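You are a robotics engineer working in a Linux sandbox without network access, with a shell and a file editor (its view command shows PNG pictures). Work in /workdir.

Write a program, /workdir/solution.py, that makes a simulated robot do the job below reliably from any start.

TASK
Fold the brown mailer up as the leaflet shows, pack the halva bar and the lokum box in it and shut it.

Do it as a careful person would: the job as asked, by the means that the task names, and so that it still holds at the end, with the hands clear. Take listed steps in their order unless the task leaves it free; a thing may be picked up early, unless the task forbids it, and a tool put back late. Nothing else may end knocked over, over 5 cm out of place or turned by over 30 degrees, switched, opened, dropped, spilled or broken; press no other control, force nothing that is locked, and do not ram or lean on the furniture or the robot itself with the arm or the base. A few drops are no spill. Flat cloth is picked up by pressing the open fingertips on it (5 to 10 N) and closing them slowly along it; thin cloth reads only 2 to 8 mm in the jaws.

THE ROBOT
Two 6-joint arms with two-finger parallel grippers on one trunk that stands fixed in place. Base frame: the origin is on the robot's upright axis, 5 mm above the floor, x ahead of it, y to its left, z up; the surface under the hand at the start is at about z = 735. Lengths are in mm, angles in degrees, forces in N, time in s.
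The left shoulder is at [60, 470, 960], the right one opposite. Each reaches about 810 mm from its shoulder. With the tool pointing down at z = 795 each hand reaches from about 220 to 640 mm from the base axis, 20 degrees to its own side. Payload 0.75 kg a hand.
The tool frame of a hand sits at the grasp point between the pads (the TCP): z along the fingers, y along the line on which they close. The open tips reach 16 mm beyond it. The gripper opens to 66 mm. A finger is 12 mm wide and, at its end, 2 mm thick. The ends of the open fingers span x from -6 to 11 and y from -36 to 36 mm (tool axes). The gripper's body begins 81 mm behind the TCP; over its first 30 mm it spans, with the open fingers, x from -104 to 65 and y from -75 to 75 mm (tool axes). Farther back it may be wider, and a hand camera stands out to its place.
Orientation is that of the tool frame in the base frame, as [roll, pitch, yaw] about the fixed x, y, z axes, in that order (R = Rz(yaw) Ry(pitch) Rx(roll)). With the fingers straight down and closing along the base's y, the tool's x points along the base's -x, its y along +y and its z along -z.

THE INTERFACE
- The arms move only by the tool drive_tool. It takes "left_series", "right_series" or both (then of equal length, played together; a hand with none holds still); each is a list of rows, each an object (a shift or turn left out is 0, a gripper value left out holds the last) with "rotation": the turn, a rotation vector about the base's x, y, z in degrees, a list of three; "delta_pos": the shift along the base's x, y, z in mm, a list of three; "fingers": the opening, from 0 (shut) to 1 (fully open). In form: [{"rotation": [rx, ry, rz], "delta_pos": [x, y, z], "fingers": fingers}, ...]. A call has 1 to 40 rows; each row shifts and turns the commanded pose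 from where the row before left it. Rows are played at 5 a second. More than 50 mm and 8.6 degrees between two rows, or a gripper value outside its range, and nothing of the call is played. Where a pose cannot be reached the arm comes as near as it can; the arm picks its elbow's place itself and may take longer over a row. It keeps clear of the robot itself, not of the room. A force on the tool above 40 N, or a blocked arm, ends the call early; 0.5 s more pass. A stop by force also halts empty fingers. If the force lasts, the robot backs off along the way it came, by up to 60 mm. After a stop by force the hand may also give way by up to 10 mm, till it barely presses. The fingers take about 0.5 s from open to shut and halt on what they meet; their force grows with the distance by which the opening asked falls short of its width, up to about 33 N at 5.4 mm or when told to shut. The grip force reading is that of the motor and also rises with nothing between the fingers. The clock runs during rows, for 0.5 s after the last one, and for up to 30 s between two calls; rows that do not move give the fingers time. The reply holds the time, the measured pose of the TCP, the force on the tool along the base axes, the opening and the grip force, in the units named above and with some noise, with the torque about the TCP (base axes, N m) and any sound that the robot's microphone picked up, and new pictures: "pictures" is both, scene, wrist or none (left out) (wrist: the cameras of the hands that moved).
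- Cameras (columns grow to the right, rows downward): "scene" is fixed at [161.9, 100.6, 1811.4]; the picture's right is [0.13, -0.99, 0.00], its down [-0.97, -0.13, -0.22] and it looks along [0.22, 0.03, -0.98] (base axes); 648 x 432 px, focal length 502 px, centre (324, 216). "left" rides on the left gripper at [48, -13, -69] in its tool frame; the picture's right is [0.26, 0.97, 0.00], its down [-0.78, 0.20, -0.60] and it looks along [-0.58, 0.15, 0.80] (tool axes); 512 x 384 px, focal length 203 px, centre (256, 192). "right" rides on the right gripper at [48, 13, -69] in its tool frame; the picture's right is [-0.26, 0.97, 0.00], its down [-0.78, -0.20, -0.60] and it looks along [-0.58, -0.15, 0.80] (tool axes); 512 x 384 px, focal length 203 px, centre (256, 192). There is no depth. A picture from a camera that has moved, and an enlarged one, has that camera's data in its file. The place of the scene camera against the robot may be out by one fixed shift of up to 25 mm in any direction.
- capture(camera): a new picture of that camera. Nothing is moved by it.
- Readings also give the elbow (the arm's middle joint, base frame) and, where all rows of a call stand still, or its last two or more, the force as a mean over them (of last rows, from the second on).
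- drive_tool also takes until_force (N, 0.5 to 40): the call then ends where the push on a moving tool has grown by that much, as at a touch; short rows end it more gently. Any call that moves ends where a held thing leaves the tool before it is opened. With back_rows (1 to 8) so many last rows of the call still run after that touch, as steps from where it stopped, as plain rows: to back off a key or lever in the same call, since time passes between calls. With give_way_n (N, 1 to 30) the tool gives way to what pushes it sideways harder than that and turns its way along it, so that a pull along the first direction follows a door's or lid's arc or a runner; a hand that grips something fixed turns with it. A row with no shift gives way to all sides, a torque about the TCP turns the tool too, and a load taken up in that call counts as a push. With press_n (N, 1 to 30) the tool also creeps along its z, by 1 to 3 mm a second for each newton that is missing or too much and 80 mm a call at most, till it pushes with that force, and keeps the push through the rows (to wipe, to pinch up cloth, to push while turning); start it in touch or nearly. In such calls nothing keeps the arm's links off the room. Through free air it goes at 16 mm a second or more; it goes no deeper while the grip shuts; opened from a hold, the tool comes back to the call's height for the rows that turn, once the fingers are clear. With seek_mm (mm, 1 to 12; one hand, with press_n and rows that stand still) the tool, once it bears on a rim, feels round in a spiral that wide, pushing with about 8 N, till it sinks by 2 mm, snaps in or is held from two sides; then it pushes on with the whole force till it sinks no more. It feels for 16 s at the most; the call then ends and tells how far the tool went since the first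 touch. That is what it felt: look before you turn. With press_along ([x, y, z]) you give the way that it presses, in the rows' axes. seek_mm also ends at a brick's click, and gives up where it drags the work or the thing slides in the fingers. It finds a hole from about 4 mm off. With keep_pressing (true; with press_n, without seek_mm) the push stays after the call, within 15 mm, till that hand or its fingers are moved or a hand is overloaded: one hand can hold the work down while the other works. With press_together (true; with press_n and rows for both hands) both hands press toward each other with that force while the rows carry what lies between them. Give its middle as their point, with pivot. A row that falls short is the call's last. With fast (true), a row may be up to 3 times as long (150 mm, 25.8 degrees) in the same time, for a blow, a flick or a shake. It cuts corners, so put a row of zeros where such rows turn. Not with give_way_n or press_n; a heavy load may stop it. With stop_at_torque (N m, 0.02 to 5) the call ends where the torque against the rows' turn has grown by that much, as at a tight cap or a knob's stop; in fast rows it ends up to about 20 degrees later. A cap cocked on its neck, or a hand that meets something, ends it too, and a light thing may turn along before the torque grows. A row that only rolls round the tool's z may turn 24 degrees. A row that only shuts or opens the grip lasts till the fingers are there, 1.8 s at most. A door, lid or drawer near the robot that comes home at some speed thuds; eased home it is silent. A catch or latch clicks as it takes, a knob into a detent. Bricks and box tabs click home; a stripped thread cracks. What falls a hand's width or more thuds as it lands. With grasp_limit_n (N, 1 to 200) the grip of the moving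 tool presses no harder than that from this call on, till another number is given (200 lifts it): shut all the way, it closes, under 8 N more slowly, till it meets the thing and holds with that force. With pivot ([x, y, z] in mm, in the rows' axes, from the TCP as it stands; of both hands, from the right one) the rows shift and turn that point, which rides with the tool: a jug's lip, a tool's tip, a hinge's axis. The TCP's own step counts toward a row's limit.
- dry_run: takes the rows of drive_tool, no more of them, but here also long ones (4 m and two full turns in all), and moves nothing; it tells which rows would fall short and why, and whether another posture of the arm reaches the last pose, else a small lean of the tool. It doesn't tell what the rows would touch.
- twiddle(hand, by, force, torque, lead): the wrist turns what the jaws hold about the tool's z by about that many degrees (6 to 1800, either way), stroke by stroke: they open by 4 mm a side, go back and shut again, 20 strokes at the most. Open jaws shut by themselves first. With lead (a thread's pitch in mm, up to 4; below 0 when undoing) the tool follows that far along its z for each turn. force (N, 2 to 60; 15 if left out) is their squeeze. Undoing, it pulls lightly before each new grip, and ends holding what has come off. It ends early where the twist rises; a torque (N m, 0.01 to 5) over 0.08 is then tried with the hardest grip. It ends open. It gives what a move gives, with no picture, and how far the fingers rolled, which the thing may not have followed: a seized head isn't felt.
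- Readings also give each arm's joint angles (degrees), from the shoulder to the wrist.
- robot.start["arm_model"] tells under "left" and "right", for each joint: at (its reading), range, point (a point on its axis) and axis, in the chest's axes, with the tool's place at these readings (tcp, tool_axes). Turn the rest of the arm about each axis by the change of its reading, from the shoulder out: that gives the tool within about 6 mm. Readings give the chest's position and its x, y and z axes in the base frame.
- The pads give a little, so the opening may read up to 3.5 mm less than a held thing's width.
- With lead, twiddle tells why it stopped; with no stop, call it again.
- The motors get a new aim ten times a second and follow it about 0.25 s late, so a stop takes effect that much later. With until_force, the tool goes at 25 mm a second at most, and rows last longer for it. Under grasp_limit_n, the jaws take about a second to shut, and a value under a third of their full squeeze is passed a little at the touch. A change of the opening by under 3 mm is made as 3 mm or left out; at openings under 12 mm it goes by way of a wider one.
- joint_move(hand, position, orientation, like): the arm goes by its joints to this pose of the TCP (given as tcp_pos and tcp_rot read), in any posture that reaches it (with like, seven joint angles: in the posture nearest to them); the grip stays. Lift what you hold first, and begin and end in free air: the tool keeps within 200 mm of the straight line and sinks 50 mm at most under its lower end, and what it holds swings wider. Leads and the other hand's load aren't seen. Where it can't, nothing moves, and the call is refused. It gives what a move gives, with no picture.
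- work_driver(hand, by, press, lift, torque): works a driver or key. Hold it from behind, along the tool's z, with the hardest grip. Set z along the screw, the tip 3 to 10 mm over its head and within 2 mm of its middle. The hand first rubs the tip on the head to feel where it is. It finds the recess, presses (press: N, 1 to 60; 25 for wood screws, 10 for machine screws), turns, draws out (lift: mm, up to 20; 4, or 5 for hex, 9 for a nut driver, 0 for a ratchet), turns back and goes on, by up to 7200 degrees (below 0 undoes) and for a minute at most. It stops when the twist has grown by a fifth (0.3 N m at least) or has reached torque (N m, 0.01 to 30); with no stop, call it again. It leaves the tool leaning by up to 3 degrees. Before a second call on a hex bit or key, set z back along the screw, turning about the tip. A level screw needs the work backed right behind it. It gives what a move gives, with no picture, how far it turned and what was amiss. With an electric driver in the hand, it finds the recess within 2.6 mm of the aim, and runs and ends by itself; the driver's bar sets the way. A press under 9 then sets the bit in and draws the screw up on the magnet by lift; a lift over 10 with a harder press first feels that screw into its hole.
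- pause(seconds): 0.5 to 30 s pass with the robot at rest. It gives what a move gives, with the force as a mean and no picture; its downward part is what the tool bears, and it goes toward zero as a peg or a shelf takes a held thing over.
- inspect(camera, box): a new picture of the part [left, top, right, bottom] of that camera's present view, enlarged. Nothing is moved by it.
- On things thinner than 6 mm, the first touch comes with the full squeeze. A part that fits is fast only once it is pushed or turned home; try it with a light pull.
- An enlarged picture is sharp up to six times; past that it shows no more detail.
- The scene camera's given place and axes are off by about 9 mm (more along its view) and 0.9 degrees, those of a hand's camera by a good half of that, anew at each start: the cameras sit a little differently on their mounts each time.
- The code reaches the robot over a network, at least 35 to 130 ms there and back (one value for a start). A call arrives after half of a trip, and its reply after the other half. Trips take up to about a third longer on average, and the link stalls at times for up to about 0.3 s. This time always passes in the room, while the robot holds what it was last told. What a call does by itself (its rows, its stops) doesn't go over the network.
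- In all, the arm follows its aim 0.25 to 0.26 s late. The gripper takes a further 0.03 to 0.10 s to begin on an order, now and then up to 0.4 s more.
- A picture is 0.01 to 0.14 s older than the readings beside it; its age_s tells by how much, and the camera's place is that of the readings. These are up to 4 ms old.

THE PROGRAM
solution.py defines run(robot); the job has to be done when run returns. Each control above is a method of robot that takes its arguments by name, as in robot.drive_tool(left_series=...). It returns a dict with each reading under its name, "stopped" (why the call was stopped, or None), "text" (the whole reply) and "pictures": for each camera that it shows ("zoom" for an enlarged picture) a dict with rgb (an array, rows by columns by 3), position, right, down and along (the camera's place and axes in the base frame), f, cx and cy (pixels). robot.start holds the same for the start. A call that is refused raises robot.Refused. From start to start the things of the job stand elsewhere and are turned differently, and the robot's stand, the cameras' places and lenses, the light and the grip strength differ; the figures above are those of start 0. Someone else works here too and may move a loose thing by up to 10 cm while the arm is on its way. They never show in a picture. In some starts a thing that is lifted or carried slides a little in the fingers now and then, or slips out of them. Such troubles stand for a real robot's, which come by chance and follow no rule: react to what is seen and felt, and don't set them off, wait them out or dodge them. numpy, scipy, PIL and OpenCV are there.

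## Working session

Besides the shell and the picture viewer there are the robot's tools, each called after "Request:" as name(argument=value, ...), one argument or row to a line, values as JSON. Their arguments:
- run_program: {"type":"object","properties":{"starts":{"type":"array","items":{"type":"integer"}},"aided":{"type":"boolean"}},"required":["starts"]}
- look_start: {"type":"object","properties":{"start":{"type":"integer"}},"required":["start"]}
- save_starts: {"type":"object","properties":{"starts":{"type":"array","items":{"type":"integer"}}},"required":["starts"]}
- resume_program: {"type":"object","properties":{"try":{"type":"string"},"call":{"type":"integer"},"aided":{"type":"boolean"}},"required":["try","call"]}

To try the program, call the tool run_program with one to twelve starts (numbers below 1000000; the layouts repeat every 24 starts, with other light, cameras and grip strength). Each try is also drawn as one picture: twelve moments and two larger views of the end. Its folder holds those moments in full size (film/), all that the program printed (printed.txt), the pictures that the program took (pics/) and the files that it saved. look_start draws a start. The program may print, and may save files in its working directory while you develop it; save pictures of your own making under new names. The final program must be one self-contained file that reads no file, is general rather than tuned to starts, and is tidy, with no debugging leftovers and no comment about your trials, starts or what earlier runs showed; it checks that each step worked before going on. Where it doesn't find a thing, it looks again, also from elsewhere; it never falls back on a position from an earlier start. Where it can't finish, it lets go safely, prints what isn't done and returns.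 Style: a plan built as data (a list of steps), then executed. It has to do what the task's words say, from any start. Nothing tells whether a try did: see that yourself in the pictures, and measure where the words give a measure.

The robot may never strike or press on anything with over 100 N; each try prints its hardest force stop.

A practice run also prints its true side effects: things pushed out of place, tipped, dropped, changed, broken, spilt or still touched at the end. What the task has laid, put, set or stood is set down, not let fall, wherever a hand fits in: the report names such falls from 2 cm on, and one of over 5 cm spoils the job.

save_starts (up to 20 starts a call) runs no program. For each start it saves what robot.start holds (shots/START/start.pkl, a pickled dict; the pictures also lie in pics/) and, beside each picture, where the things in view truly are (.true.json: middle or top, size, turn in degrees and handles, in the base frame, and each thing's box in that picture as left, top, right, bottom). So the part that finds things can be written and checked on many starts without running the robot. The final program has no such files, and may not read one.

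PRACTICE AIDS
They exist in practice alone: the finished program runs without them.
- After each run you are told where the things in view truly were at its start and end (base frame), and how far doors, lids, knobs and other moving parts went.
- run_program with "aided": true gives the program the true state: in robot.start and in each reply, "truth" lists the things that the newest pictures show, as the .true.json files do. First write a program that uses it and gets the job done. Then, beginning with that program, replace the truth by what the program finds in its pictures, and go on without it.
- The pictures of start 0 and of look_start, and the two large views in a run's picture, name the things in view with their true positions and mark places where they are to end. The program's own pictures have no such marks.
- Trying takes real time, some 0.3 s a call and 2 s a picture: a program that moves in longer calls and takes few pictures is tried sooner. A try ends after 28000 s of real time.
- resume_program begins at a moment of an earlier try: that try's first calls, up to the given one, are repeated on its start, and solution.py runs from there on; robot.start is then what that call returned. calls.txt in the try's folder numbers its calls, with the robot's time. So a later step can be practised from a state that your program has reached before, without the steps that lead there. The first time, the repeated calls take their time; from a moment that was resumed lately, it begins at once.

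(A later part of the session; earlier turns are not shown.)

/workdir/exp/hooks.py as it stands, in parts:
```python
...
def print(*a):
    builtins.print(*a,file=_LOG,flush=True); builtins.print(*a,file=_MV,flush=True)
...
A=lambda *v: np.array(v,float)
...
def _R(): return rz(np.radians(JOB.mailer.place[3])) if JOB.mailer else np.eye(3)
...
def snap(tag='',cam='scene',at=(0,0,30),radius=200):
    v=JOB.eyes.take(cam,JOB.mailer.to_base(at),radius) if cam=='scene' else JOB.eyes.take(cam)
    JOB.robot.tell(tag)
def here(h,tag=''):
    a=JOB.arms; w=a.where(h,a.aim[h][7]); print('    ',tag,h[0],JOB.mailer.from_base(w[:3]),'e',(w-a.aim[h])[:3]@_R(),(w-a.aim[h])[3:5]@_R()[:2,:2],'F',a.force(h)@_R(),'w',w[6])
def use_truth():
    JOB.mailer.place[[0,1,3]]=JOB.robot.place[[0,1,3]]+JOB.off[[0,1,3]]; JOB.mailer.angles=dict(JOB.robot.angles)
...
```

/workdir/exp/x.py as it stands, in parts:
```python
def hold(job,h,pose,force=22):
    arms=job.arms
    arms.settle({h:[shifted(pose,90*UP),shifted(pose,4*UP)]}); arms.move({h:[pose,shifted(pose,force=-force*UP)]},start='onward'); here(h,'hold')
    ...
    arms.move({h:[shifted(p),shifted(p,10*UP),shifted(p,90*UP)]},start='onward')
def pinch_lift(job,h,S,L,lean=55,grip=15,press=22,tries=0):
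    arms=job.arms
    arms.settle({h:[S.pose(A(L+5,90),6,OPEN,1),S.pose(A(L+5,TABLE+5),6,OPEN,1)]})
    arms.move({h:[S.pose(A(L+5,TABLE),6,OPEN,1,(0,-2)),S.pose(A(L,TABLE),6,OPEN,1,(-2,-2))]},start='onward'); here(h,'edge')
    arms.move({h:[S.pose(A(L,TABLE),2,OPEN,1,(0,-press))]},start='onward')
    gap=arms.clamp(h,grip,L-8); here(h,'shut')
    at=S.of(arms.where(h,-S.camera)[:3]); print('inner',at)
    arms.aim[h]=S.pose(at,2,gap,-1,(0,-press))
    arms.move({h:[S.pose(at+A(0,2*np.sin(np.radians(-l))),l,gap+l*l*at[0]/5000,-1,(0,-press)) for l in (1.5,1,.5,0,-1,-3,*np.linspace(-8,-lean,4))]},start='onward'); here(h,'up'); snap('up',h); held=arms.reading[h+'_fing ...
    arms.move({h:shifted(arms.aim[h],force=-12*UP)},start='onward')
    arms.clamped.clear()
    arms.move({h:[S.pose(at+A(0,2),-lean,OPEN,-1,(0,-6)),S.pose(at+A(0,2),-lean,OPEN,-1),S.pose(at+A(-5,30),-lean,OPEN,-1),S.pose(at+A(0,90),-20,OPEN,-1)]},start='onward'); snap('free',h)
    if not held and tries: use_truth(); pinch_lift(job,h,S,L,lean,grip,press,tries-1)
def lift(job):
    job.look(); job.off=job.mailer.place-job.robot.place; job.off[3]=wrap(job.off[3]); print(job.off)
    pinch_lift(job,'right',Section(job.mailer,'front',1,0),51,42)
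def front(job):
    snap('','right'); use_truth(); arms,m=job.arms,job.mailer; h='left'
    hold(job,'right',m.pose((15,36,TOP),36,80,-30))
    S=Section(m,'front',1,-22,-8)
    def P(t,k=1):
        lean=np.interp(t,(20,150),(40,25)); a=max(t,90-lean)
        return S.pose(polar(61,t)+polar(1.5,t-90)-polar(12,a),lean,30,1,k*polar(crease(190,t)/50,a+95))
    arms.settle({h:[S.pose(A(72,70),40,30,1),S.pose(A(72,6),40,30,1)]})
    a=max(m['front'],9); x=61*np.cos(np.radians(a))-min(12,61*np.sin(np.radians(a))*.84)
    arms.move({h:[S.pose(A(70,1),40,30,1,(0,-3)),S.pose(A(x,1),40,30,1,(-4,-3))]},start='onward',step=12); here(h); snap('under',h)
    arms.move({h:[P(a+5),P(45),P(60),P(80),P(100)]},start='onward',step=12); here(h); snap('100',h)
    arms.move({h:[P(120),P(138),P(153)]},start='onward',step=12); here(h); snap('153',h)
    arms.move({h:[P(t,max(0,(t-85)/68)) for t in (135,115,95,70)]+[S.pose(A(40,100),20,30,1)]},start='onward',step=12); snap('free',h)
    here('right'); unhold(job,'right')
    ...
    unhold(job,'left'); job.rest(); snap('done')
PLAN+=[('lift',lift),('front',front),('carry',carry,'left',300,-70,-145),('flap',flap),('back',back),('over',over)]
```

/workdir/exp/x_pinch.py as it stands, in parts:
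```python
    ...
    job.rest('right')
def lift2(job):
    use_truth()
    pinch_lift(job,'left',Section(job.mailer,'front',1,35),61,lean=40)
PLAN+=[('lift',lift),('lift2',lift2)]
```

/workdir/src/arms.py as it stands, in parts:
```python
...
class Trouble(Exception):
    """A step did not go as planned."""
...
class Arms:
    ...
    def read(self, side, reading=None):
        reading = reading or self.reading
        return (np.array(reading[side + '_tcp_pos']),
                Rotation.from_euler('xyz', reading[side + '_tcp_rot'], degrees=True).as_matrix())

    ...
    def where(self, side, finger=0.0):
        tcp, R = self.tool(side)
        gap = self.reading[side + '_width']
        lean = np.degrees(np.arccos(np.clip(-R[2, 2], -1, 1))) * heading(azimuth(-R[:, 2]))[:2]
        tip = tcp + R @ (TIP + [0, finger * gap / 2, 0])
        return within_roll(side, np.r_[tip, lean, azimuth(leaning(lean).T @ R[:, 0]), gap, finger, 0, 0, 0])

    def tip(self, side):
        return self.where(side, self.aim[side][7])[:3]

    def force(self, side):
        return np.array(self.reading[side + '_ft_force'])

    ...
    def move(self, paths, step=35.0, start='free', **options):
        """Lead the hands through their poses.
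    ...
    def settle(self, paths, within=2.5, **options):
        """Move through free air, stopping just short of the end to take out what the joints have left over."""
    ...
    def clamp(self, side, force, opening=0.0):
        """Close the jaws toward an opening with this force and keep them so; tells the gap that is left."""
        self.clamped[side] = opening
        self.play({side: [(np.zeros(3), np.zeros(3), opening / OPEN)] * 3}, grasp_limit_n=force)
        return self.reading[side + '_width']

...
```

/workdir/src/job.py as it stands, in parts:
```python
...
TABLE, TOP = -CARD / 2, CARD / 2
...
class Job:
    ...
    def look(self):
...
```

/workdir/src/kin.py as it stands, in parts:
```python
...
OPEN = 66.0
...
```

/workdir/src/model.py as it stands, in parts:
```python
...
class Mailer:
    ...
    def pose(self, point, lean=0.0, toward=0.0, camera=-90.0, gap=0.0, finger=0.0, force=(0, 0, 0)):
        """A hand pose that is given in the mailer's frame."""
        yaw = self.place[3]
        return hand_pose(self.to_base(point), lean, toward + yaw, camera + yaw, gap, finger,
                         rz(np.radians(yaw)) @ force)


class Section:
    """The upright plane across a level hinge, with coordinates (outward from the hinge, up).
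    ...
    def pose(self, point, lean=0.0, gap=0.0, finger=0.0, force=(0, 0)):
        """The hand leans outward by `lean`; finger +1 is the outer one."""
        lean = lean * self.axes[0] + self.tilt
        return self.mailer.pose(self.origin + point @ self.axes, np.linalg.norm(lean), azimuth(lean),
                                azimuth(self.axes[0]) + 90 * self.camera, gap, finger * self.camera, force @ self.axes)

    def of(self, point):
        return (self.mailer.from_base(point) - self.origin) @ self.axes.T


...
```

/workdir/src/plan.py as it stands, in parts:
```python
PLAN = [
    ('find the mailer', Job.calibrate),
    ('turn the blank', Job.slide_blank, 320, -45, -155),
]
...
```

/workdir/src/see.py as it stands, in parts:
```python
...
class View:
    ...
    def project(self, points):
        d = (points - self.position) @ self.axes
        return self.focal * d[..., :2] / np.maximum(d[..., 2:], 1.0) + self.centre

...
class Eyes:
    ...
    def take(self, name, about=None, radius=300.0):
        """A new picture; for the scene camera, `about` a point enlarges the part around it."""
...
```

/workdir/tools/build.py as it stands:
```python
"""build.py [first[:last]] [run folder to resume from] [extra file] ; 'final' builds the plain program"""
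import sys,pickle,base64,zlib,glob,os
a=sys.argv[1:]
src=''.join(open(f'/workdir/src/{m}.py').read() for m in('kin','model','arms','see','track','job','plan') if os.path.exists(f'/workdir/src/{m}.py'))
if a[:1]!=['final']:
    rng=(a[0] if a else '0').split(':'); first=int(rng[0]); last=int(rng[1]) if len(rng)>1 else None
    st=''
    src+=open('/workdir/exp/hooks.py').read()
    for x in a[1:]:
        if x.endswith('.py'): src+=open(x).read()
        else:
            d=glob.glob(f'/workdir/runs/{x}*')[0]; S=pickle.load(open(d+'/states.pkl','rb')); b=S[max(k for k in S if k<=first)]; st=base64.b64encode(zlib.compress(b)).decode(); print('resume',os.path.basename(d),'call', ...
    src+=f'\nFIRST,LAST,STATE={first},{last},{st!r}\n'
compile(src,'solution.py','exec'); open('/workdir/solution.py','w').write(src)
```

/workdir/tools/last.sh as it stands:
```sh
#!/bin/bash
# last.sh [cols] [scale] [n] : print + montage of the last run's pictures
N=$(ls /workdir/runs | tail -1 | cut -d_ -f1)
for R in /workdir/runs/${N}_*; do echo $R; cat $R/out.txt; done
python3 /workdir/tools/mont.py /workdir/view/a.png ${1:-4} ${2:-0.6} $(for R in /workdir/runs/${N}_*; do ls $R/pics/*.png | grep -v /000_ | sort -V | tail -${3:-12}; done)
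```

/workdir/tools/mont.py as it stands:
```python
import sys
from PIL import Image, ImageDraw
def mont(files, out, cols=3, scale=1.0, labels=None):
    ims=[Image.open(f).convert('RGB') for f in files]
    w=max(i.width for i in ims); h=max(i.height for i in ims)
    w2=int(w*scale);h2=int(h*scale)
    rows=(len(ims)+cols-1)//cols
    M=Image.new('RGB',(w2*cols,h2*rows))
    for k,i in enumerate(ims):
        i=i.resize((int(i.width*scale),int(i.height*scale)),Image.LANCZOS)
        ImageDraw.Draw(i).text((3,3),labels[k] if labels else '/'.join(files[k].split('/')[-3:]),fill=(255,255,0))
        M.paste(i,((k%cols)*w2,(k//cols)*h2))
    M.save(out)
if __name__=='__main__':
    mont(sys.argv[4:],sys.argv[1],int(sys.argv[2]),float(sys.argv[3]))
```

```bash
cd /workdir && tail -8 runs/031*/moves.txt | cut -c1-110 | head -5; python3 - <<'E'
s=open('/workdir/exp/x.py').read()
s=s.replace("S.pose(A(L,TABLE),6,OPEN,1,(-2,-2))]},start='onward'); here(h,'edge')\n    arms.move({h:[S.pose(A(L,TABLE),2,OPEN,1,(0,-press))]},start='onward')",
"S.pose(A(L-5,TABLE),6,OPEN,1,(-2,-2))]},start='onward'); here(h,'edge')\n    arms.move({h:[S.pose(S.of(arms.tip(h)),2,OPEN,1,(-1,-press))]},start='onward')")
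s=s.replace("grip=15,press=22","grip=10,press=20").replace("Section(job.mailer,'front',1,0),51,42","Section(job.mailer,'front',1,28),61,42")
s=s.replace("arms.move({h:[S.pose(A(70,1),40,30,1,(0,-3)),S.pose(A(x,1),40,30,1,(-4,-3))]},start='onward',step=12); here(h); snap('under',h)","arms.move({h:[S.pose(A(x,5),40,30,1)]},start='onward',step=12); here(h); snap('under',h)")
s=s.replace("    hold(job,'right',m.pose((15,36","    if m['front']<6: raise Trouble('flat')\n    hold(job,'right',m.pose((15,36")
open('/workdir/exp/x.py','w').write(s)
E
python3 tools/build.py 2 027 exp/x.py
```

```text
     hold r [14.2 34.2  2.2] e [-0.8 -1.8  0.7] [-0.3  0.3] F [ 3.9  1.5 27.1] w 0.0
64   l [ -23.7 -128.7   24.2] e[-1.7  2.3  4.2] F[-0.4 -6.1  5. ] w29.6
65   l [ -20.1 -130.     6.7] e[1.9 1.  0.7] F[1.  2.  2.8] w29.6
   ! 66 ['stopped in row 3 (left hand): the force on the tool passed its limit at 40 N (the readings are from 
66   l [ -21.2 -124.3    0.8] e[0. 0. 0.] F[ 0.6  3.8 -1.7] w29.6
resume 027_start22 call 45
```

Request:
resume_program(
  try="027_start22",
  call=45,
  aided=true,
)

```text
start 22: the program ran to its end; ended at 116 s after 14 calls; force stops 0; side effects: none; picture: runs/032_start22/film.png
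truly, at the start (base frame, mm): brown mailer middle [330.0, -123.0, 743.0], turned -112.0 degrees; halva bar middle [325.0, 365.0, 750.0], turned 23.0 degrees; brown mailer inside top [333.0, -125.0, 744.0], turned -112.0 degrees; lokum box middle [337.0, -503.0, 751.0], turned -94.0 degrees; brown mailer left outer wall middle [378.0, -4.0, 743.0], turned to -0.0 degrees (shut 90.0, open 0.0); brown mailer left wall top middle [391.0, 28.0, 743.0], turned to 0.0 degrees (shut 90.0, open 0.0); brown mailer left front ear middle [294.0, 22.0, 743.0], turned to -0.0 degrees (shut 90.0, open 0.0); brown mailer left inner wall middle [404.0, 59.0, 743.0], turned to 0.0 degrees (shut 90.0, open 0.0); brown mailer right lid wing middle [453.0, -292.0, 743.0], turned to 0.0 degrees (shut 90.0, open 0.0); brown mailer right back ear middle [365.0, -269.0, 743.0], turned to 0.0 degrees (shut 90.0, open 0.0); brown mailer left back ear middle [457.0, -44.0, 743.0], turned to 0.0 degrees (shut 90.0, open 0.0); brown mailer right outer wall middle [281.0, -242.0, 743.0], turned to -0.0 degrees (shut 90.0, open 0.0); brown mailer right wall top middle [268.0, -274.0, 743.0], turned to 0.0 degrees (shut 90.0, open 0.0); brown mailer lid middle [494.0, -190.0, 743.0], turned to -0.0 degrees (shut 90.0, open 0.0); brown mailer front wall middle [247.0, -89.0, 743.0], turned to 0.0 degrees (shut 90.0, open 0.0); brown mailer back wall middle [413.0, -157.0, 743.0], turned to -0.0 degrees (shut 90.0, open 0.0)
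truly, at the end (base frame, mm): brown mailer middle [327.0, -58.0, 743.0], turned -153.0 degrees; halva bar middle [325.0, 365.0, 750.0], turned 23.0 degrees; brown mailer inside top [329.0, -62.0, 744.0], turned -153.0 degrees; lokum box middle [337.0, -503.0, 751.0], turned -94.0 degrees; brown mailer front wall middle [286.0, 21.0, 743.0], turned to 0.2 degrees (shut 90.0, open 0.0); brown mailer right front ear middle [179.0, -35.0, 743.0], turned to 0.0 degrees (shut 90.0, open 0.0); brown mailer right outer wall middle [212.0, -117.0, 743.0], turned to 0.1 degrees (shut 90.0, open 0.0); brown mailer left front ear middle [395.0, 76.0, 743.0], turned to 0.1 degrees (shut 90.0, open 0.0); brown mailer right wall top middle [182.0, -132.0, 743.0], turned to 0.0 degrees (shut 90.0, open 0.0); brown mailer back wall middle [368.0, -138.0, 743.0], turned to 0.0 degrees (shut 90.0, open 0.0); brown mailer left outer wall middle [442.0, 1.0, 743.0], turned to 0.0 degrees (shut 90.0, open 0.0); brown mailer right inner wall middle [152.0, -147.0, 743.0], turned to 0.0 degrees (shut 90.0, open 0.0); brown mailer right back ear middle [259.0, -192.0, 743.0], turned to 0.0 degrees (shut 90.0, open 0.0); brown mailer left wall top middle [472.0, 16.0, 743.0], turned to -0.0 degrees (shut 90.0, open 0.0); brown mailer left back ear middle [475.0, -81.0, 743.0], turned to 0.0 degrees (shut 90.0, open 0.0); brown mailer left inner wall middle [502.0, 31.0, 743.0], turned to -0.0 degrees (shut 90.0, open 0.0)
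truly, parts that move: brown mailer left outer wall turns from 90 (shut) to 0 (open) degrees: -0 at the start, -0 to -0 on the way, 0 at the end; brown mailer left wall top turns from 90 (shut) to 0 (open) degrees: 0 at the start, 0 to 0 on the way, -0 at the end; brown mailer left front ear turns from 90 (shut) to 0 (open) degrees: -0 at the start, -0 to 0.1 on the way, 0.1 at the end; brown mailer left inner wall turns from 90 (shut) to 0 (open) degrees: 0 at the start, 0 to 0 on the way, -0 at the end; brown mailer right lid wing turns from 90 (shut) to 0 (open) degrees: 0 at the start, 0 to 0 on the way, 0 at the end; brown mailer right back ear turns from 90 (shut) to 0 (open) degrees: 0 at the start, 0 to 0 on the way, 0 at the end; brown mailer left back ear turns from 90 (shut) to 0 (open) degrees: 0 at the start, 0 to 0 on the way, 0 at the end; brown mailer right outer wall turns from 90 (shut) to 0 (open) degrees: -0 at the start, -0 to 0.1 on the way, 0.1 at the end
```

```bash
cd /workdir && tools/last.sh 4 0.6 12
```

```text
/workdir/runs/032_start22
== 2 lift (call 46, 91.5 s)
[-3.6  0.2  1.5  0.1]
     edge r [  28.  -115.1   -2.5] e [ 0.  -0.1 -1. ] [0.  0.1] F [ -7.7 -11.6  -2.2] w 65.9
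     shut r [  28.2 -114.4   -2. ] e [0.2 0.6 0.5] [ 0.5 -0.2] F [-5.5 -9.9 16. ] w 65.5
inner [-10.    0.5]
     up r [ 27.  -48.9   1.9] e [-1.   0.1  0.1] [ 0.1 -1. ] F [-4.1 -4.1 17.7] w 52.3
54   TRUE up [ 327.  -56.  743. -153.]  
0.0
57   TRUE free [ 327.  -58.  743. -153.]  
== 3 front (call 57, 116.0 s)
58   TRUE  [ 327.  -58.  743. -153.]  
FAILED Trouble('flat')
59   TRUE fail [ 327.  -58.  743. -153.]  
end 59 116.0
```

```bash
cd /workdir; python3 - <<'E'
s=open('/workdir/exp/x.py').read()
a=s.index("    arms.move({h:[S.pose(S.of(arms.tip(h)),2"); b=s.index("here(h,'up')")
s=s[:a]+'''    at=S.of(arms.tip(h))
    arms.move({h:[S.pose(at,6,OPEN,1,(-1,-press))]},start='onward'); zo=S.of(arms.tip(h))[1]; here(h,'outer')
    at=S.of(arms.where(h,-S.camera)[:3]); at[1]=TOP
    arms.aim[h]=S.pose(at+A(0,3.9),6,OPEN,-1,(0,-press))
    for l in (5,4,3,2,1,0,-1):
        arms.move({h:[S.pose(at+A(0,max(0,l-2.6)*1.15),l,OPEN,-1,(0,-press))]},start='onward',step=12); zi=S.of(arms.tip(h))[1]
        print(l,S.of(arms.where(h,S.camera)[:3])*10,S.of(arms.tip(h))*10,arms.force(h)@_R(),np.array(arms.reading[h+'_ft_torque'])@_R()*100)
    both=np.degrees((zi-zo)/OPEN); print('both',both)
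    at=S.of(arms.where(h,0)[:3]); at[1]=(zi+zo)/2
    arms.aim[h]=S.pose(at,both,OPEN,0,(0,-press))
    arms.move({h:[arms.aim[h]]*2},start='onward',step=12); print(S.of(arms.where(h,S.camera)[:3])*10,S.of(arms.where(h,-S.camera)[:3])*10)
    gap=arms.clamp(h,grip,L-8); print(gap,S.of(arms.where(h,S.camera)[:3])*10,S.of(arms.where(h,-S.camera)[:3])*10)
    at=S.of(arms.where(h,-S.camera)[:3])
    arms.aim[h]=S.pose(at,both,gap,-1,(0,-press))
    arms.move({h:[S.pose(at+A(0,2*np.sin(np.radians(-l))),l,gap+l*l*at[0]/5000,-1,(0,-press)) for l in (*(both-A(0,.5,1,1.5,2,3,5)),*np.linspace(-8,-lean,4))]},start='onward'); '''+s[b:]
open('/workdir/exp/x.py','w').write(s)
E
python3 tools/build.py 2 027 exp/x.py
```

```text
resume 027_start22 call 45
```

Request:
resume_program(
  try="027_start22",
  call=45,
  aided=true,
)

```text
start 22: the program ran to its end; ended at 124 s after 22 calls; force stops 0; side effects: none; picture: runs/033_start22/film.png
truly, at the start (base frame, mm): brown mailer middle [330.0, -123.0, 743.0], turned -112.0 degrees; halva bar middle [325.0, 365.0, 750.0], turned 23.0 degrees; brown mailer inside top [333.0, -125.0, 744.0], turned -112.0 degrees; lokum box middle [337.0, -503.0, 751.0], turned -94.0 degrees; brown mailer left outer wall middle [378.0, -4.0, 743.0], turned to -0.0 degrees (shut 90.0, open 0.0); brown mailer left wall top middle [391.0, 28.0, 743.0], turned to 0.0 degrees (shut 90.0, open 0.0); brown mailer left front ear middle [294.0, 22.0, 743.0], turned to -0.0 degrees (shut 90.0, open 0.0); brown mailer left inner wall middle [404.0, 59.0, 743.0], turned to 0.0 degrees (shut 90.0, open 0.0); brown mailer right lid wing middle [453.0, -292.0, 743.0], turned to 0.0 degrees (shut 90.0, open 0.0); brown mailer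 right back ear middle [365.0, -269.0, 743.0], turned to 0.0 degrees (shut 90.0, open 0.0); brown mailer left back ear middle [457.0, -44.0, 743.0], turned to 0.0 degrees (shut 90.0, open 0.0); brown mailer right outer wall middle [281.0, -242.0, 743.0], turned to -0.0 degrees (shut 90.0, open 0.0); brown mailer right wall top middle [268.0, -274.0, 743.0], turned to 0.0 degrees (shut 90.0, open 0.0); brown mailer lid middle [494.0, -190.0, 743.0], turned to -0.0 degrees (shut 90.0, open 0.0); brown mailer front wall middle [247.0, -89.0, 743.0], turned to 0.0 degrees (shut 90.0, open 0.0); brown mailer back wall middle [413.0, -157.0, 743.0], turned to -0.0 degrees (shut 90.0, open 0.0)
truly, at the end (base frame, mm): brown mailer middle [327.0, -57.0, 743.0], turned -153.0 degrees; halva bar middle [325.0, 365.0, 750.0], turned 23.0 degrees; brown mailer inside top [329.0, -61.0, 744.0], turned -153.0 degrees; lokum box middle [337.0, -503.0, 751.0], turned -94.0 degrees; brown mailer front wall middle [287.0, 22.0, 745.0], turned to 3.8 degrees (shut 90.0, open 0.0); brown mailer right front ear middle [179.0, -33.0, 745.0], turned to 0.0 degrees (shut 90.0, open 0.0); brown mailer right outer wall middle [212.0, -116.0, 743.0], turned to 0.3 degrees (shut 90.0, open 0.0); brown mailer left front ear middle [395.0, 76.0, 745.0], turned to 0.0 degrees (shut 90.0, open 0.0); brown mailer right wall top middle [182.0, -131.0, 743.0], turned to -0.0 degrees (shut 90.0, open 0.0); brown mailer back wall middle [368.0, -137.0, 743.0], turned to 0.0 degrees (shut 90.0, open 0.0); brown mailer left outer wall middle [442.0, 1.0, 743.0], turned to 0.1 degrees (shut 90.0, open 0.0); brown mailer right inner wall middle [152.0, -146.0, 743.0], turned to -0.0 degrees (shut 90.0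, open 0.0); brown mailer right back ear middle [259.0, -191.0, 743.0], turned to 0.0 degrees (shut 90.0, open 0.0); brown mailer left wall top middle [472.0, 16.0, 743.0], turned to -0.0 degrees (shut 90.0, open 0.0); brown mailer left back ear middle [475.0, -81.0, 743.0], turned to 0.0 degrees (shut 90.0, open 0.0); brown mailer left inner wall middle [502.0, 31.0, 743.0], turned to -0.0 degrees (shut 90.0, open 0.0)
truly, parts that move: brown mailer left outer wall turns from 90 (shut) to 0 (open) degrees: -0 at the start, -0 to 0.1 on the way, 0.1 at the end; brown mailer left wall top turns from 90 (shut) to 0 (open) degrees: 0 at the start, 0 to 0 on the way, -0 at the end; brown mailer left front ear turns from 90 (shut) to 0 (open) degrees: -0 at the start, -0 to -0 on the way, 0 at the end; brown mailer left inner wall turns from 90 (shut) to 0 (open) degrees: 0 at the start, 0 to 0 on the way, -0 at the end; brown mailer right lid wing turns from 90 (shut) to 0 (open) degrees: 0 at the start, 0 to 0 on the way, 0 at the end; brown mailer right back ear turns from 90 (shut) to 0 (open) degrees: 0 at the start, 0 to 0 on the way, 0 at the end; brown mailer left back ear turns from 90 (shut) to 0 (open) degrees: 0 at the start, 0 to 0 on the way, 0 at the end; brown mailer right outer wall turns from 90 (shut) to 0 (open) degrees: -0 at the start, -0 to 0.3 on the way, 0.3 at the end
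```

```bash
cd /workdir && tools/last.sh 4 0.6 12
```

```text
/workdir/runs/033_start22
== 2 lift (call 46, 91.5 s)
[-3.6  0.2  1.5  0.1]
     edge r [  28.  -115.1   -2.5] e [ 0.  -0.1 -1. ] [0.  0.1] F [ -7.7 -11.6  -2.2] w 65.9
     outer r [  27.9 -115.    -2.7] e [-0.1  0.1 -0.2] [0.  0.2] F [-1.  -3.8 16. ] w 65.9
5 [562.5 -26.7] [-88.7  21.8] [-4.7 -4.6 12.5] [-31.7  -5.6  -1. ]
4 [559.8 -27.5] [-93.1   9.7] [-4.7 -5.2 13.7] [-42.   -6.2  -9. ]
3 [559.8 -24.1] [-92.6   5. ] [-5.8 -8.  14.2] [ 52.9 -19.2 -19. ]
2 [561.3 -17.2] [-93.3   5. ] [-5.6 -7.6 13.4] [ 59.2 -17.8 -10. ]
1 [561.1  -8.1] [-93.8   3.7] [-5.3 -6.9 13.4] [ 60.5  -8.4 -10. ]
0 [559.9   6.9] [-94.1   4.8] [-3.5 -5.1 15.1] [51.9 -5.4 -8. ]
-1 [559.7  14.4] [-94.2   4.2] [-5.2 -7.2 14.7] [ 58.3 -15.1  -7. ]
both 2.6783339539338256
[547.7 -22.3] [-109.7    4.5]
65.5 [544.8 -25.4] [-109.5    4.7]
     up r [ 27.5 -48.4   1.7] e [-0.5 -0.4 -0.1] [-0.2 -1.1] F [-3.6 -2.7 18.9] w 51.4
62   TRUE up [ 327.  -56.  743. -153.]  front=4
0.0
65   TRUE free [ 327.  -57.  743. -153.]  front=4
== 3 front (call 65, 123.2 s)
66   TRUE  [ 327.  -57.  743. -153.]  front=4
FAILED Trouble('flat')
67   TRUE fail [ 327.  -57.  743. -153.]  front=4
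end 67 123.2
```

```bash
cd /workdir && python3 - <<'E'
s=open('/workdir/exp/x.py').read()
s=s.replace("for l in (5,4,3,2,1,0,-1):","for l in (1,):")
s=s.replace("PLAN+=[('lift',lift),","def lift2(job):\n    snap('','right'); use_truth(); pinch_lift(job,'right',Section(job.mailer,'front',1,28),61,45)\nPLAN+=[('lift',lift),('lift2',lift2),")
open('/workdir/exp/x.py','w').write(s)
E
python3 tools/build.py 3 033 exp/x.py
```

```text
resume 033_start22 call 65
```

Request:
resume_program(
  try="033_start22",
  call=65,
  aided=true,
)

```text
start 22: the program ran to its end; ended at 149 s after 16 calls; force stops 0; side effects: none; picture: runs/034_start22/film.png
truly, at the start (base frame, mm): brown mailer middle [330.0, -123.0, 743.0], turned -112.0 degrees; halva bar middle [325.0, 365.0, 750.0], turned 23.0 degrees; brown mailer inside top [333.0, -125.0, 744.0], turned -112.0 degrees; lokum box middle [337.0, -503.0, 751.0], turned -94.0 degrees; brown mailer left outer wall middle [378.0, -4.0, 743.0], turned to -0.0 degrees (shut 90.0, open 0.0); brown mailer left wall top middle [391.0, 28.0, 743.0], turned to 0.0 degrees (shut 90.0, open 0.0); brown mailer left front ear middle [294.0, 22.0, 743.0], turned to -0.0 degrees (shut 90.0, open 0.0); brown mailer left inner wall middle [404.0, 59.0, 743.0], turned to 0.0 degrees (shut 90.0, open 0.0); brown mailer right lid wing middle [453.0, -292.0, 743.0], turned to 0.0 degrees (shut 90.0, open 0.0); brown mailer right back ear middle [365.0, -269.0, 743.0], turned to 0.0 degrees (shut 90.0, open 0.0); brown mailer left back ear middle [457.0, -44.0, 743.0], turned to 0.0 degrees (shut 90.0, open 0.0); brown mailer right outer wall middle [281.0, -242.0, 743.0], turned to -0.0 degrees (shut 90.0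, open 0.0); brown mailer right wall top middle [268.0, -274.0, 743.0], turned to 0.0 degrees (shut 90.0, open 0.0); brown mailer lid middle [494.0, -190.0, 743.0], turned to -0.0 degrees (shut 90.0, open 0.0); brown mailer front wall middle [247.0, -89.0, 743.0], turned to 0.0 degrees (shut 90.0, open 0.0); brown mailer back wall middle [413.0, -157.0, 743.0], turned to -0.0 degrees (shut 90.0, open 0.0)
truly, at the end (base frame, mm): brown mailer middle [331.0, -64.0, 743.0], turned -153.0 degrees; halva bar middle [325.0, 365.0, 750.0], turned 23.0 degrees; brown mailer inside top [333.0, -67.0, 744.0], turned -153.0 degrees; lokum box middle [337.0, -503.0, 751.0], turned -94.0 degrees; brown mailer front wall middle [290.0, 15.0, 745.0], turned to 4.0 degrees (shut 90.0, open 0.0); brown mailer right front ear middle [183.0, -41.0, 745.0], turned to 0.0 degrees (shut 90.0, open 0.0); brown mailer right outer wall middle [216.0, -123.0, 743.0], turned to 0.1 degrees (shut 90.0, open 0.0); brown mailer left front ear middle [398.0, 70.0, 745.0], turned to 0.0 degrees (shut 90.0, open 0.0); brown mailer right wall top middle [186.0, -138.0, 743.0], turned to -0.0 degrees (shut 90.0, open 0.0); brown mailer back wall middle [372.0, -144.0, 743.0], turned to 0.0 degrees (shut 90.0, open 0.0); brown mailer left outer wall middle [446.0, -5.0, 743.0], turned to 0.1 degrees (shut 90.0, open 0.0); brown mailer right inner wall middle [156.0, -153.0, 743.0], turned to -0.0 degrees (shut 90.0, open 0.0); brown mailer right back ear middle [263.0, -198.0, 743.0], turned to 0.0 degrees (shut 90.0, open 0.0); brown mailer left wall top middle [476.0, 11.0, 743.0], turned to -0.0 degrees (shut 90.0, open 0.0); brown mailer left back ear middle [479.0, -87.0, 743.0], turned to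 0.0 degrees (shut 90.0, open 0.0); brown mailer left inner wall middle [505.0, 26.0, 743.0], turned to -0.0 degrees (shut 90.0, open 0.0)
truly, parts that move: brown mailer left outer wall turns from 90 (shut) to 0 (open) degrees: -0 at the start, -0 to 0.1 on the way, 0.1 at the end; brown mailer left wall top turns from 90 (shut) to 0 (open) degrees: 0 at the start, 0 to 0 on the way, -0 at the end; brown mailer left front ear turns from 90 (shut) to 0 (open) degrees: -0 at the start, -0 to -0 on the way, 0 at the end; brown mailer left inner wall turns from 90 (shut) to 0 (open) degrees: 0 at the start, 0 to 0 on the way, -0 at the end; brown mailer right lid wing turns from 90 (shut) to 0 (open) degrees: 0 at the start, 0 to 0 on the way, 0 at the end; brown mailer right back ear turns from 90 (shut) to 0 (open) degrees: 0 at the start, 0 to 0 on the way, 0 at the end; brown mailer left back ear turns from 90 (shut) to 0 (open) degrees: 0 at the start, 0 to 0 on the way, 0 at the end; brown mailer right outer wall turns from 90 (shut) to 0 (open) degrees: -0 at the start, -0 to 0.3 on the way, 0.1 at the end
```

```bash
cd /workdir && tools/last.sh 4 0.6 12
```

```text
/workdir/runs/034_start22
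== 3 lift2 (call 66, 123.3 s)
67   TRUE  [ 327.  -57.  743. -153.]  front=4
     edge r [  26.7 -114.2   -2.6] e [-1.3  0.8 -1.1] [-0.2 -0. ] F [ -9.  -10.6  -0.9] w 66.0
     outer r [  26.5 -114.1   -2.8] e [-1.5  0.1 -0.2] [0.3 0.4] F [ 0.7 -1.4 17.7] w 66.0
1 [550.5  -8.1] [-109.3    5.5] [-5.5 -6.6 15.2] [ 61.6 -13.5  -8. ]
both 2.8871391371254944
[547.  -20.2] [-110.4    6.1]
65.4 [542.  -23.4] [-111.3    6. ]
     up r [ 25.6 -48.4   1.9] e [-2.4 -0.5 -0.1] [ 0.1 -1. ] F [-3.2 -1.9 21.3] w 50.4
76   TRUE up [ 331.  -62.  743. -153.]  front=4
0.0
79   TRUE free [ 331.  -64.  743. -153.]  front=4
== 4 front (call 79, 148.4 s)
80   TRUE  [ 331.  -64.  743. -153.]  front=4
FAILED Trouble('flat')
81   TRUE fail [ 331.  -64.  743. -153.]  front=4
end 81 148.4
```

```bash
cd /workdir
cat > exp/y.py <<'E'
def probe(job):
    job.look(); arms=job.arms; h='right'; S=Section(job.mailer,'front',1,28); L=61; press=30
    arms.settle({h:[S.pose(A(L+5,90),6,OPEN,1),S.pose(A(L+5,TABLE+5),6,OPEN,1)]})
    arms.move({h:[S.pose(A(L+5,TABLE),6,OPEN,1,(0,-2)),S.pose(A(L-5,TABLE),6,OPEN,1,(-2,-2))]},start='onward'); here(h,'edge')
    arms.move({h:[S.pose(S.of(arms.tip(h)),2.6,OPEN,1,(0,-press))]},start='onward'); here(h,'down')
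    gap=arms.clamp(h,18,50); here(h,'shut')
    at=S.of(arms.where(h,-S.camera)[:3]); print('inner',at)
    arms.aim[h]=S.pose(at,2.6,gap,-1,(0,-press))
    v=job.eyes.take(h); c=v.project(arms.where(h,0)[:3]); print(c)
    for l in (2,0,-3,-6,-9,-12,-15,-18,-22,-26,-30,-35,-40):
        arms.move({h:S.pose(at+A(0,2*np.sin(np.radians(-l))),l,gap+l*l*at[0]/5000,-1,(0,-press))},start='onward',step=12)
        job.robot.inspect(camera=h,box=np.r_[c-(100,75),c+(100,75)].astype(int).tolist())
        print(l,arms.reading[h+'_width'],arms.reading[h+'_finger_force'],S.of(arms.where(h,-1)[:3]),S.of(arms.where(h,1)[:3]),arms.force(h)@_R(),[job.robot.angles.get(k) for k in('front','left front ear','right front ear')],job.robot.place)
        if arms.reading[h+'_finger_force']<2: break
PLAN+=[('probe',probe)]
E
python3 tools/build.py 2 027 exp/y.py
```

```text
resume 027_start22 call 45
```

Request:
resume_program(
  try="027_start22",
  call=45,
  aided=true,
)

```text
start 22: the program ran to its end; ended at 116 s after 24 calls; force stops 0; side effects: sweet box is still touched; sweet box front is still touched; picture: runs/035_start22/film.png
truly, at the start (base frame, mm): brown mailer middle [330.0, -123.0, 743.0], turned -112.0 degrees; halva bar middle [325.0, 365.0, 750.0], turned 23.0 degrees; brown mailer inside top [333.0, -125.0, 744.0], turned -112.0 degrees; lokum box middle [337.0, -503.0, 751.0], turned -94.0 degrees; brown mailer left outer wall middle [378.0, -4.0, 743.0], turned to -0.0 degrees (shut 90.0, open 0.0); brown mailer left wall top middle [391.0, 28.0, 743.0], turned to 0.0 degrees (shut 90.0, open 0.0); brown mailer left front ear middle [294.0, 22.0, 743.0], turned to -0.0 degrees (shut 90.0, open 0.0); brown mailer left inner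 wall middle [404.0, 59.0, 743.0], turned to 0.0 degrees (shut 90.0, open 0.0); brown mailer right lid wing middle [453.0, -292.0, 743.0], turned to 0.0 degrees (shut 90.0, open 0.0); brown mailer right back ear middle [365.0, -269.0, 743.0], turned to 0.0 degrees (shut 90.0, open 0.0); brown mailer left back ear middle [457.0, -44.0, 743.0], turned to 0.0 degrees (shut 90.0, open 0.0); brown mailer right outer wall middle [281.0, -242.0, 743.0], turned to -0.0 degrees (shut 90.0, open 0.0); brown mailer right wall top middle [268.0, -274.0, 743.0], turned to 0.0 degrees (shut 90.0, open 0.0); brown mailer lid middle [494.0, -190.0, 743.0], turned to -0.0 degrees (shut 90.0, open 0.0); brown mailer front wall middle [247.0, -89.0, 743.0], turned to 0.0 degrees (shut 90.0, open 0.0); brown mailer back wall middle [413.0, -157.0, 743.0], turned to -0.0 degrees (shut 90.0, open 0.0)
truly, at the end (base frame, mm): brown mailer middle [328.0, -57.0, 743.0], turned -153.0 degrees; halva bar middle [325.0, 365.0, 750.0], turned 23.0 degrees; lokum box middle [337.0, -503.0, 751.0], turned -94.0 degrees; brown mailer front wall middle [287.0, 22.0, 745.0], turned to 4.6 degrees (shut 90.0, open 0.0); brown mailer right front ear middle [180.0, -33.0, 745.0], turned to 0.0 degrees (shut 90.0, open 0.0); brown mailer right outer wall middle [212.0, -115.0, 743.0], turned to 0.0 degrees (shut 90.0, open 0.0); brown mailer left front ear middle [396.0, 76.0, 745.0], turned to -0.0 degrees (shut 90.0, open 0.0); brown mailer right wall top middle [182.0, -131.0, 743.0], turned to -0.0 degrees (shut 90.0, open 0.0); brown mailer back wall middle [368.0, -137.0, 743.0], turned to 0.0 degrees (shut 90.0, open 0.0); brown mailer left outer wall middle [443.0, 1.0, 743.0], turned to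 0.1 degrees (shut 90.0, open 0.0); brown mailer right inner wall middle [152.0, -146.0, 743.0], turned to -0.0 degrees (shut 90.0, open 0.0); brown mailer left wall top middle [473.0, 16.0, 743.0], turned to -0.0 degrees (shut 90.0, open 0.0); brown mailer left back ear middle [475.0, -81.0, 743.0], turned to 0.0 degrees (shut 90.0, open 0.0); brown mailer left inner wall middle [503.0, 31.0, 743.0], turned to -0.0 degrees (shut 90.0, open 0.0); brown mailer lid middle [408.0, -216.0, 743.0], turned to -0.0 degrees (shut 90.0, open 0.0); brown mailer right lid wing middle [310.0, -266.0, 743.0], turned to 0.0 degrees (shut 90.0, open 0.0)
truly, parts that move: brown mailer left outer wall turns from 90 (shut) to 0 (open) degrees: -0 at the start, -0 to 0.1 on the way, 0.1 at the end; brown mailer left wall top turns from 90 (shut) to 0 (open) degrees: 0 at the start, 0 to 0 on the way, -0 at the end; brown mailer left front ear turns from 90 (shut) to 0 (open) degrees: -0 at the start, -0 to -0 on the way, -0 at the end; brown mailer left inner wall turns from 90 (shut) to 0 (open) degrees: 0 at the start, 0 to 0 on the way, -0 at the end; brown mailer right lid wing turns from 90 (shut) to 0 (open) degrees: 0 at the start, 0 to 0 on the way, 0 at the end; brown mailer right back ear turns from 90 (shut) to 0 (open) degrees: 0 at the start, 0 to 0 on the way, 0 at the end; brown mailer left back ear turns from 90 (shut) to 0 (open) degrees: 0 at the start, 0 to 0 on the way, 0 at the end; brown mailer right outer wall turns from 90 (shut) to 0 (open) degrees: -0 at the start, -0 to -0 on the way, 0 at the end
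```

```bash
cd /workdir && tools/last.sh 4 0.6 8
```

```text
/workdir/runs/035_start22
== 2 probe (call 46, 91.5 s)
     edge r [  28.  -115.1   -2.5] e [ 0.  -0.1 -1. ] [0.  0.1] F [ -7.7 -11.6  -2.2] w 65.9
     down r [  27.8 -114.8   -2.6] e [-0.2  0.3 -0.1] [ 0.4 -0.2] F [-10.3 -13.4  24.2] w 65.7
     shut r [  27.8 -114.3   -2.7] e [-0.2  0.7 -0.2] [ 0.4 -0.1] F [ -8.1 -12.3  24.1] w 65.0
inner [-9.6  0.4]
[251.9 173.7]
2 65.0 16.1 [-9.6  0.6] [55.3 -1. ] [-6.5 -7.9 25.7] [1.5, 0.0, 0.0] [ 327.  -55.  743. -153.]
0 64.9 16.1 [-9.6  0.6] [55.3  0.9] [-6.3 -6.4 25.2] [3.3, 0.0, 0.0] [ 327.  -55.  743. -153.]
-3 64.7 15.7 [-9.7  0.6] [54.9  3.9] [-6.5 -7.8 24.9] [6.3, 0.0, 0.0] [ 327.  -55.  743. -153.]
-6 64.7 17.4 [-9.8  0.6] [54.6  7.4] [-5.2 -7.  24.3] [9.5, 0.0, 0.0] [ 327.  -55.  743. -153.]
-9 64.5 17.1 [-9.7  0.7] [54.  10.7] [-5.5 -7.3 23.6] [12.7, 0.0, 0.0] [ 327.  -55.  743. -153.]
-12 64.4 16.5 [-9.6  0.8] [53.5 13.6] [-7.4 -6.5 25.6] [15.4, 0.0, 0.0] [ 327.  -55.  743. -153.]
-15 64.2 16.0 [-9.5  1. ] [52.6 17.3] [-6.5 -6.5 25.2] [18.9, 0.0, 0.0] [ 327.  -55.  743. -153.]
-18 48.4 0.2 [-5.8  0.5] [40.3 15. ] [-0.6 -3.2 20.3] [4.6, -0.0, 0.0] [ 328.  -57.  743. -153.]
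end 69 116.2
```

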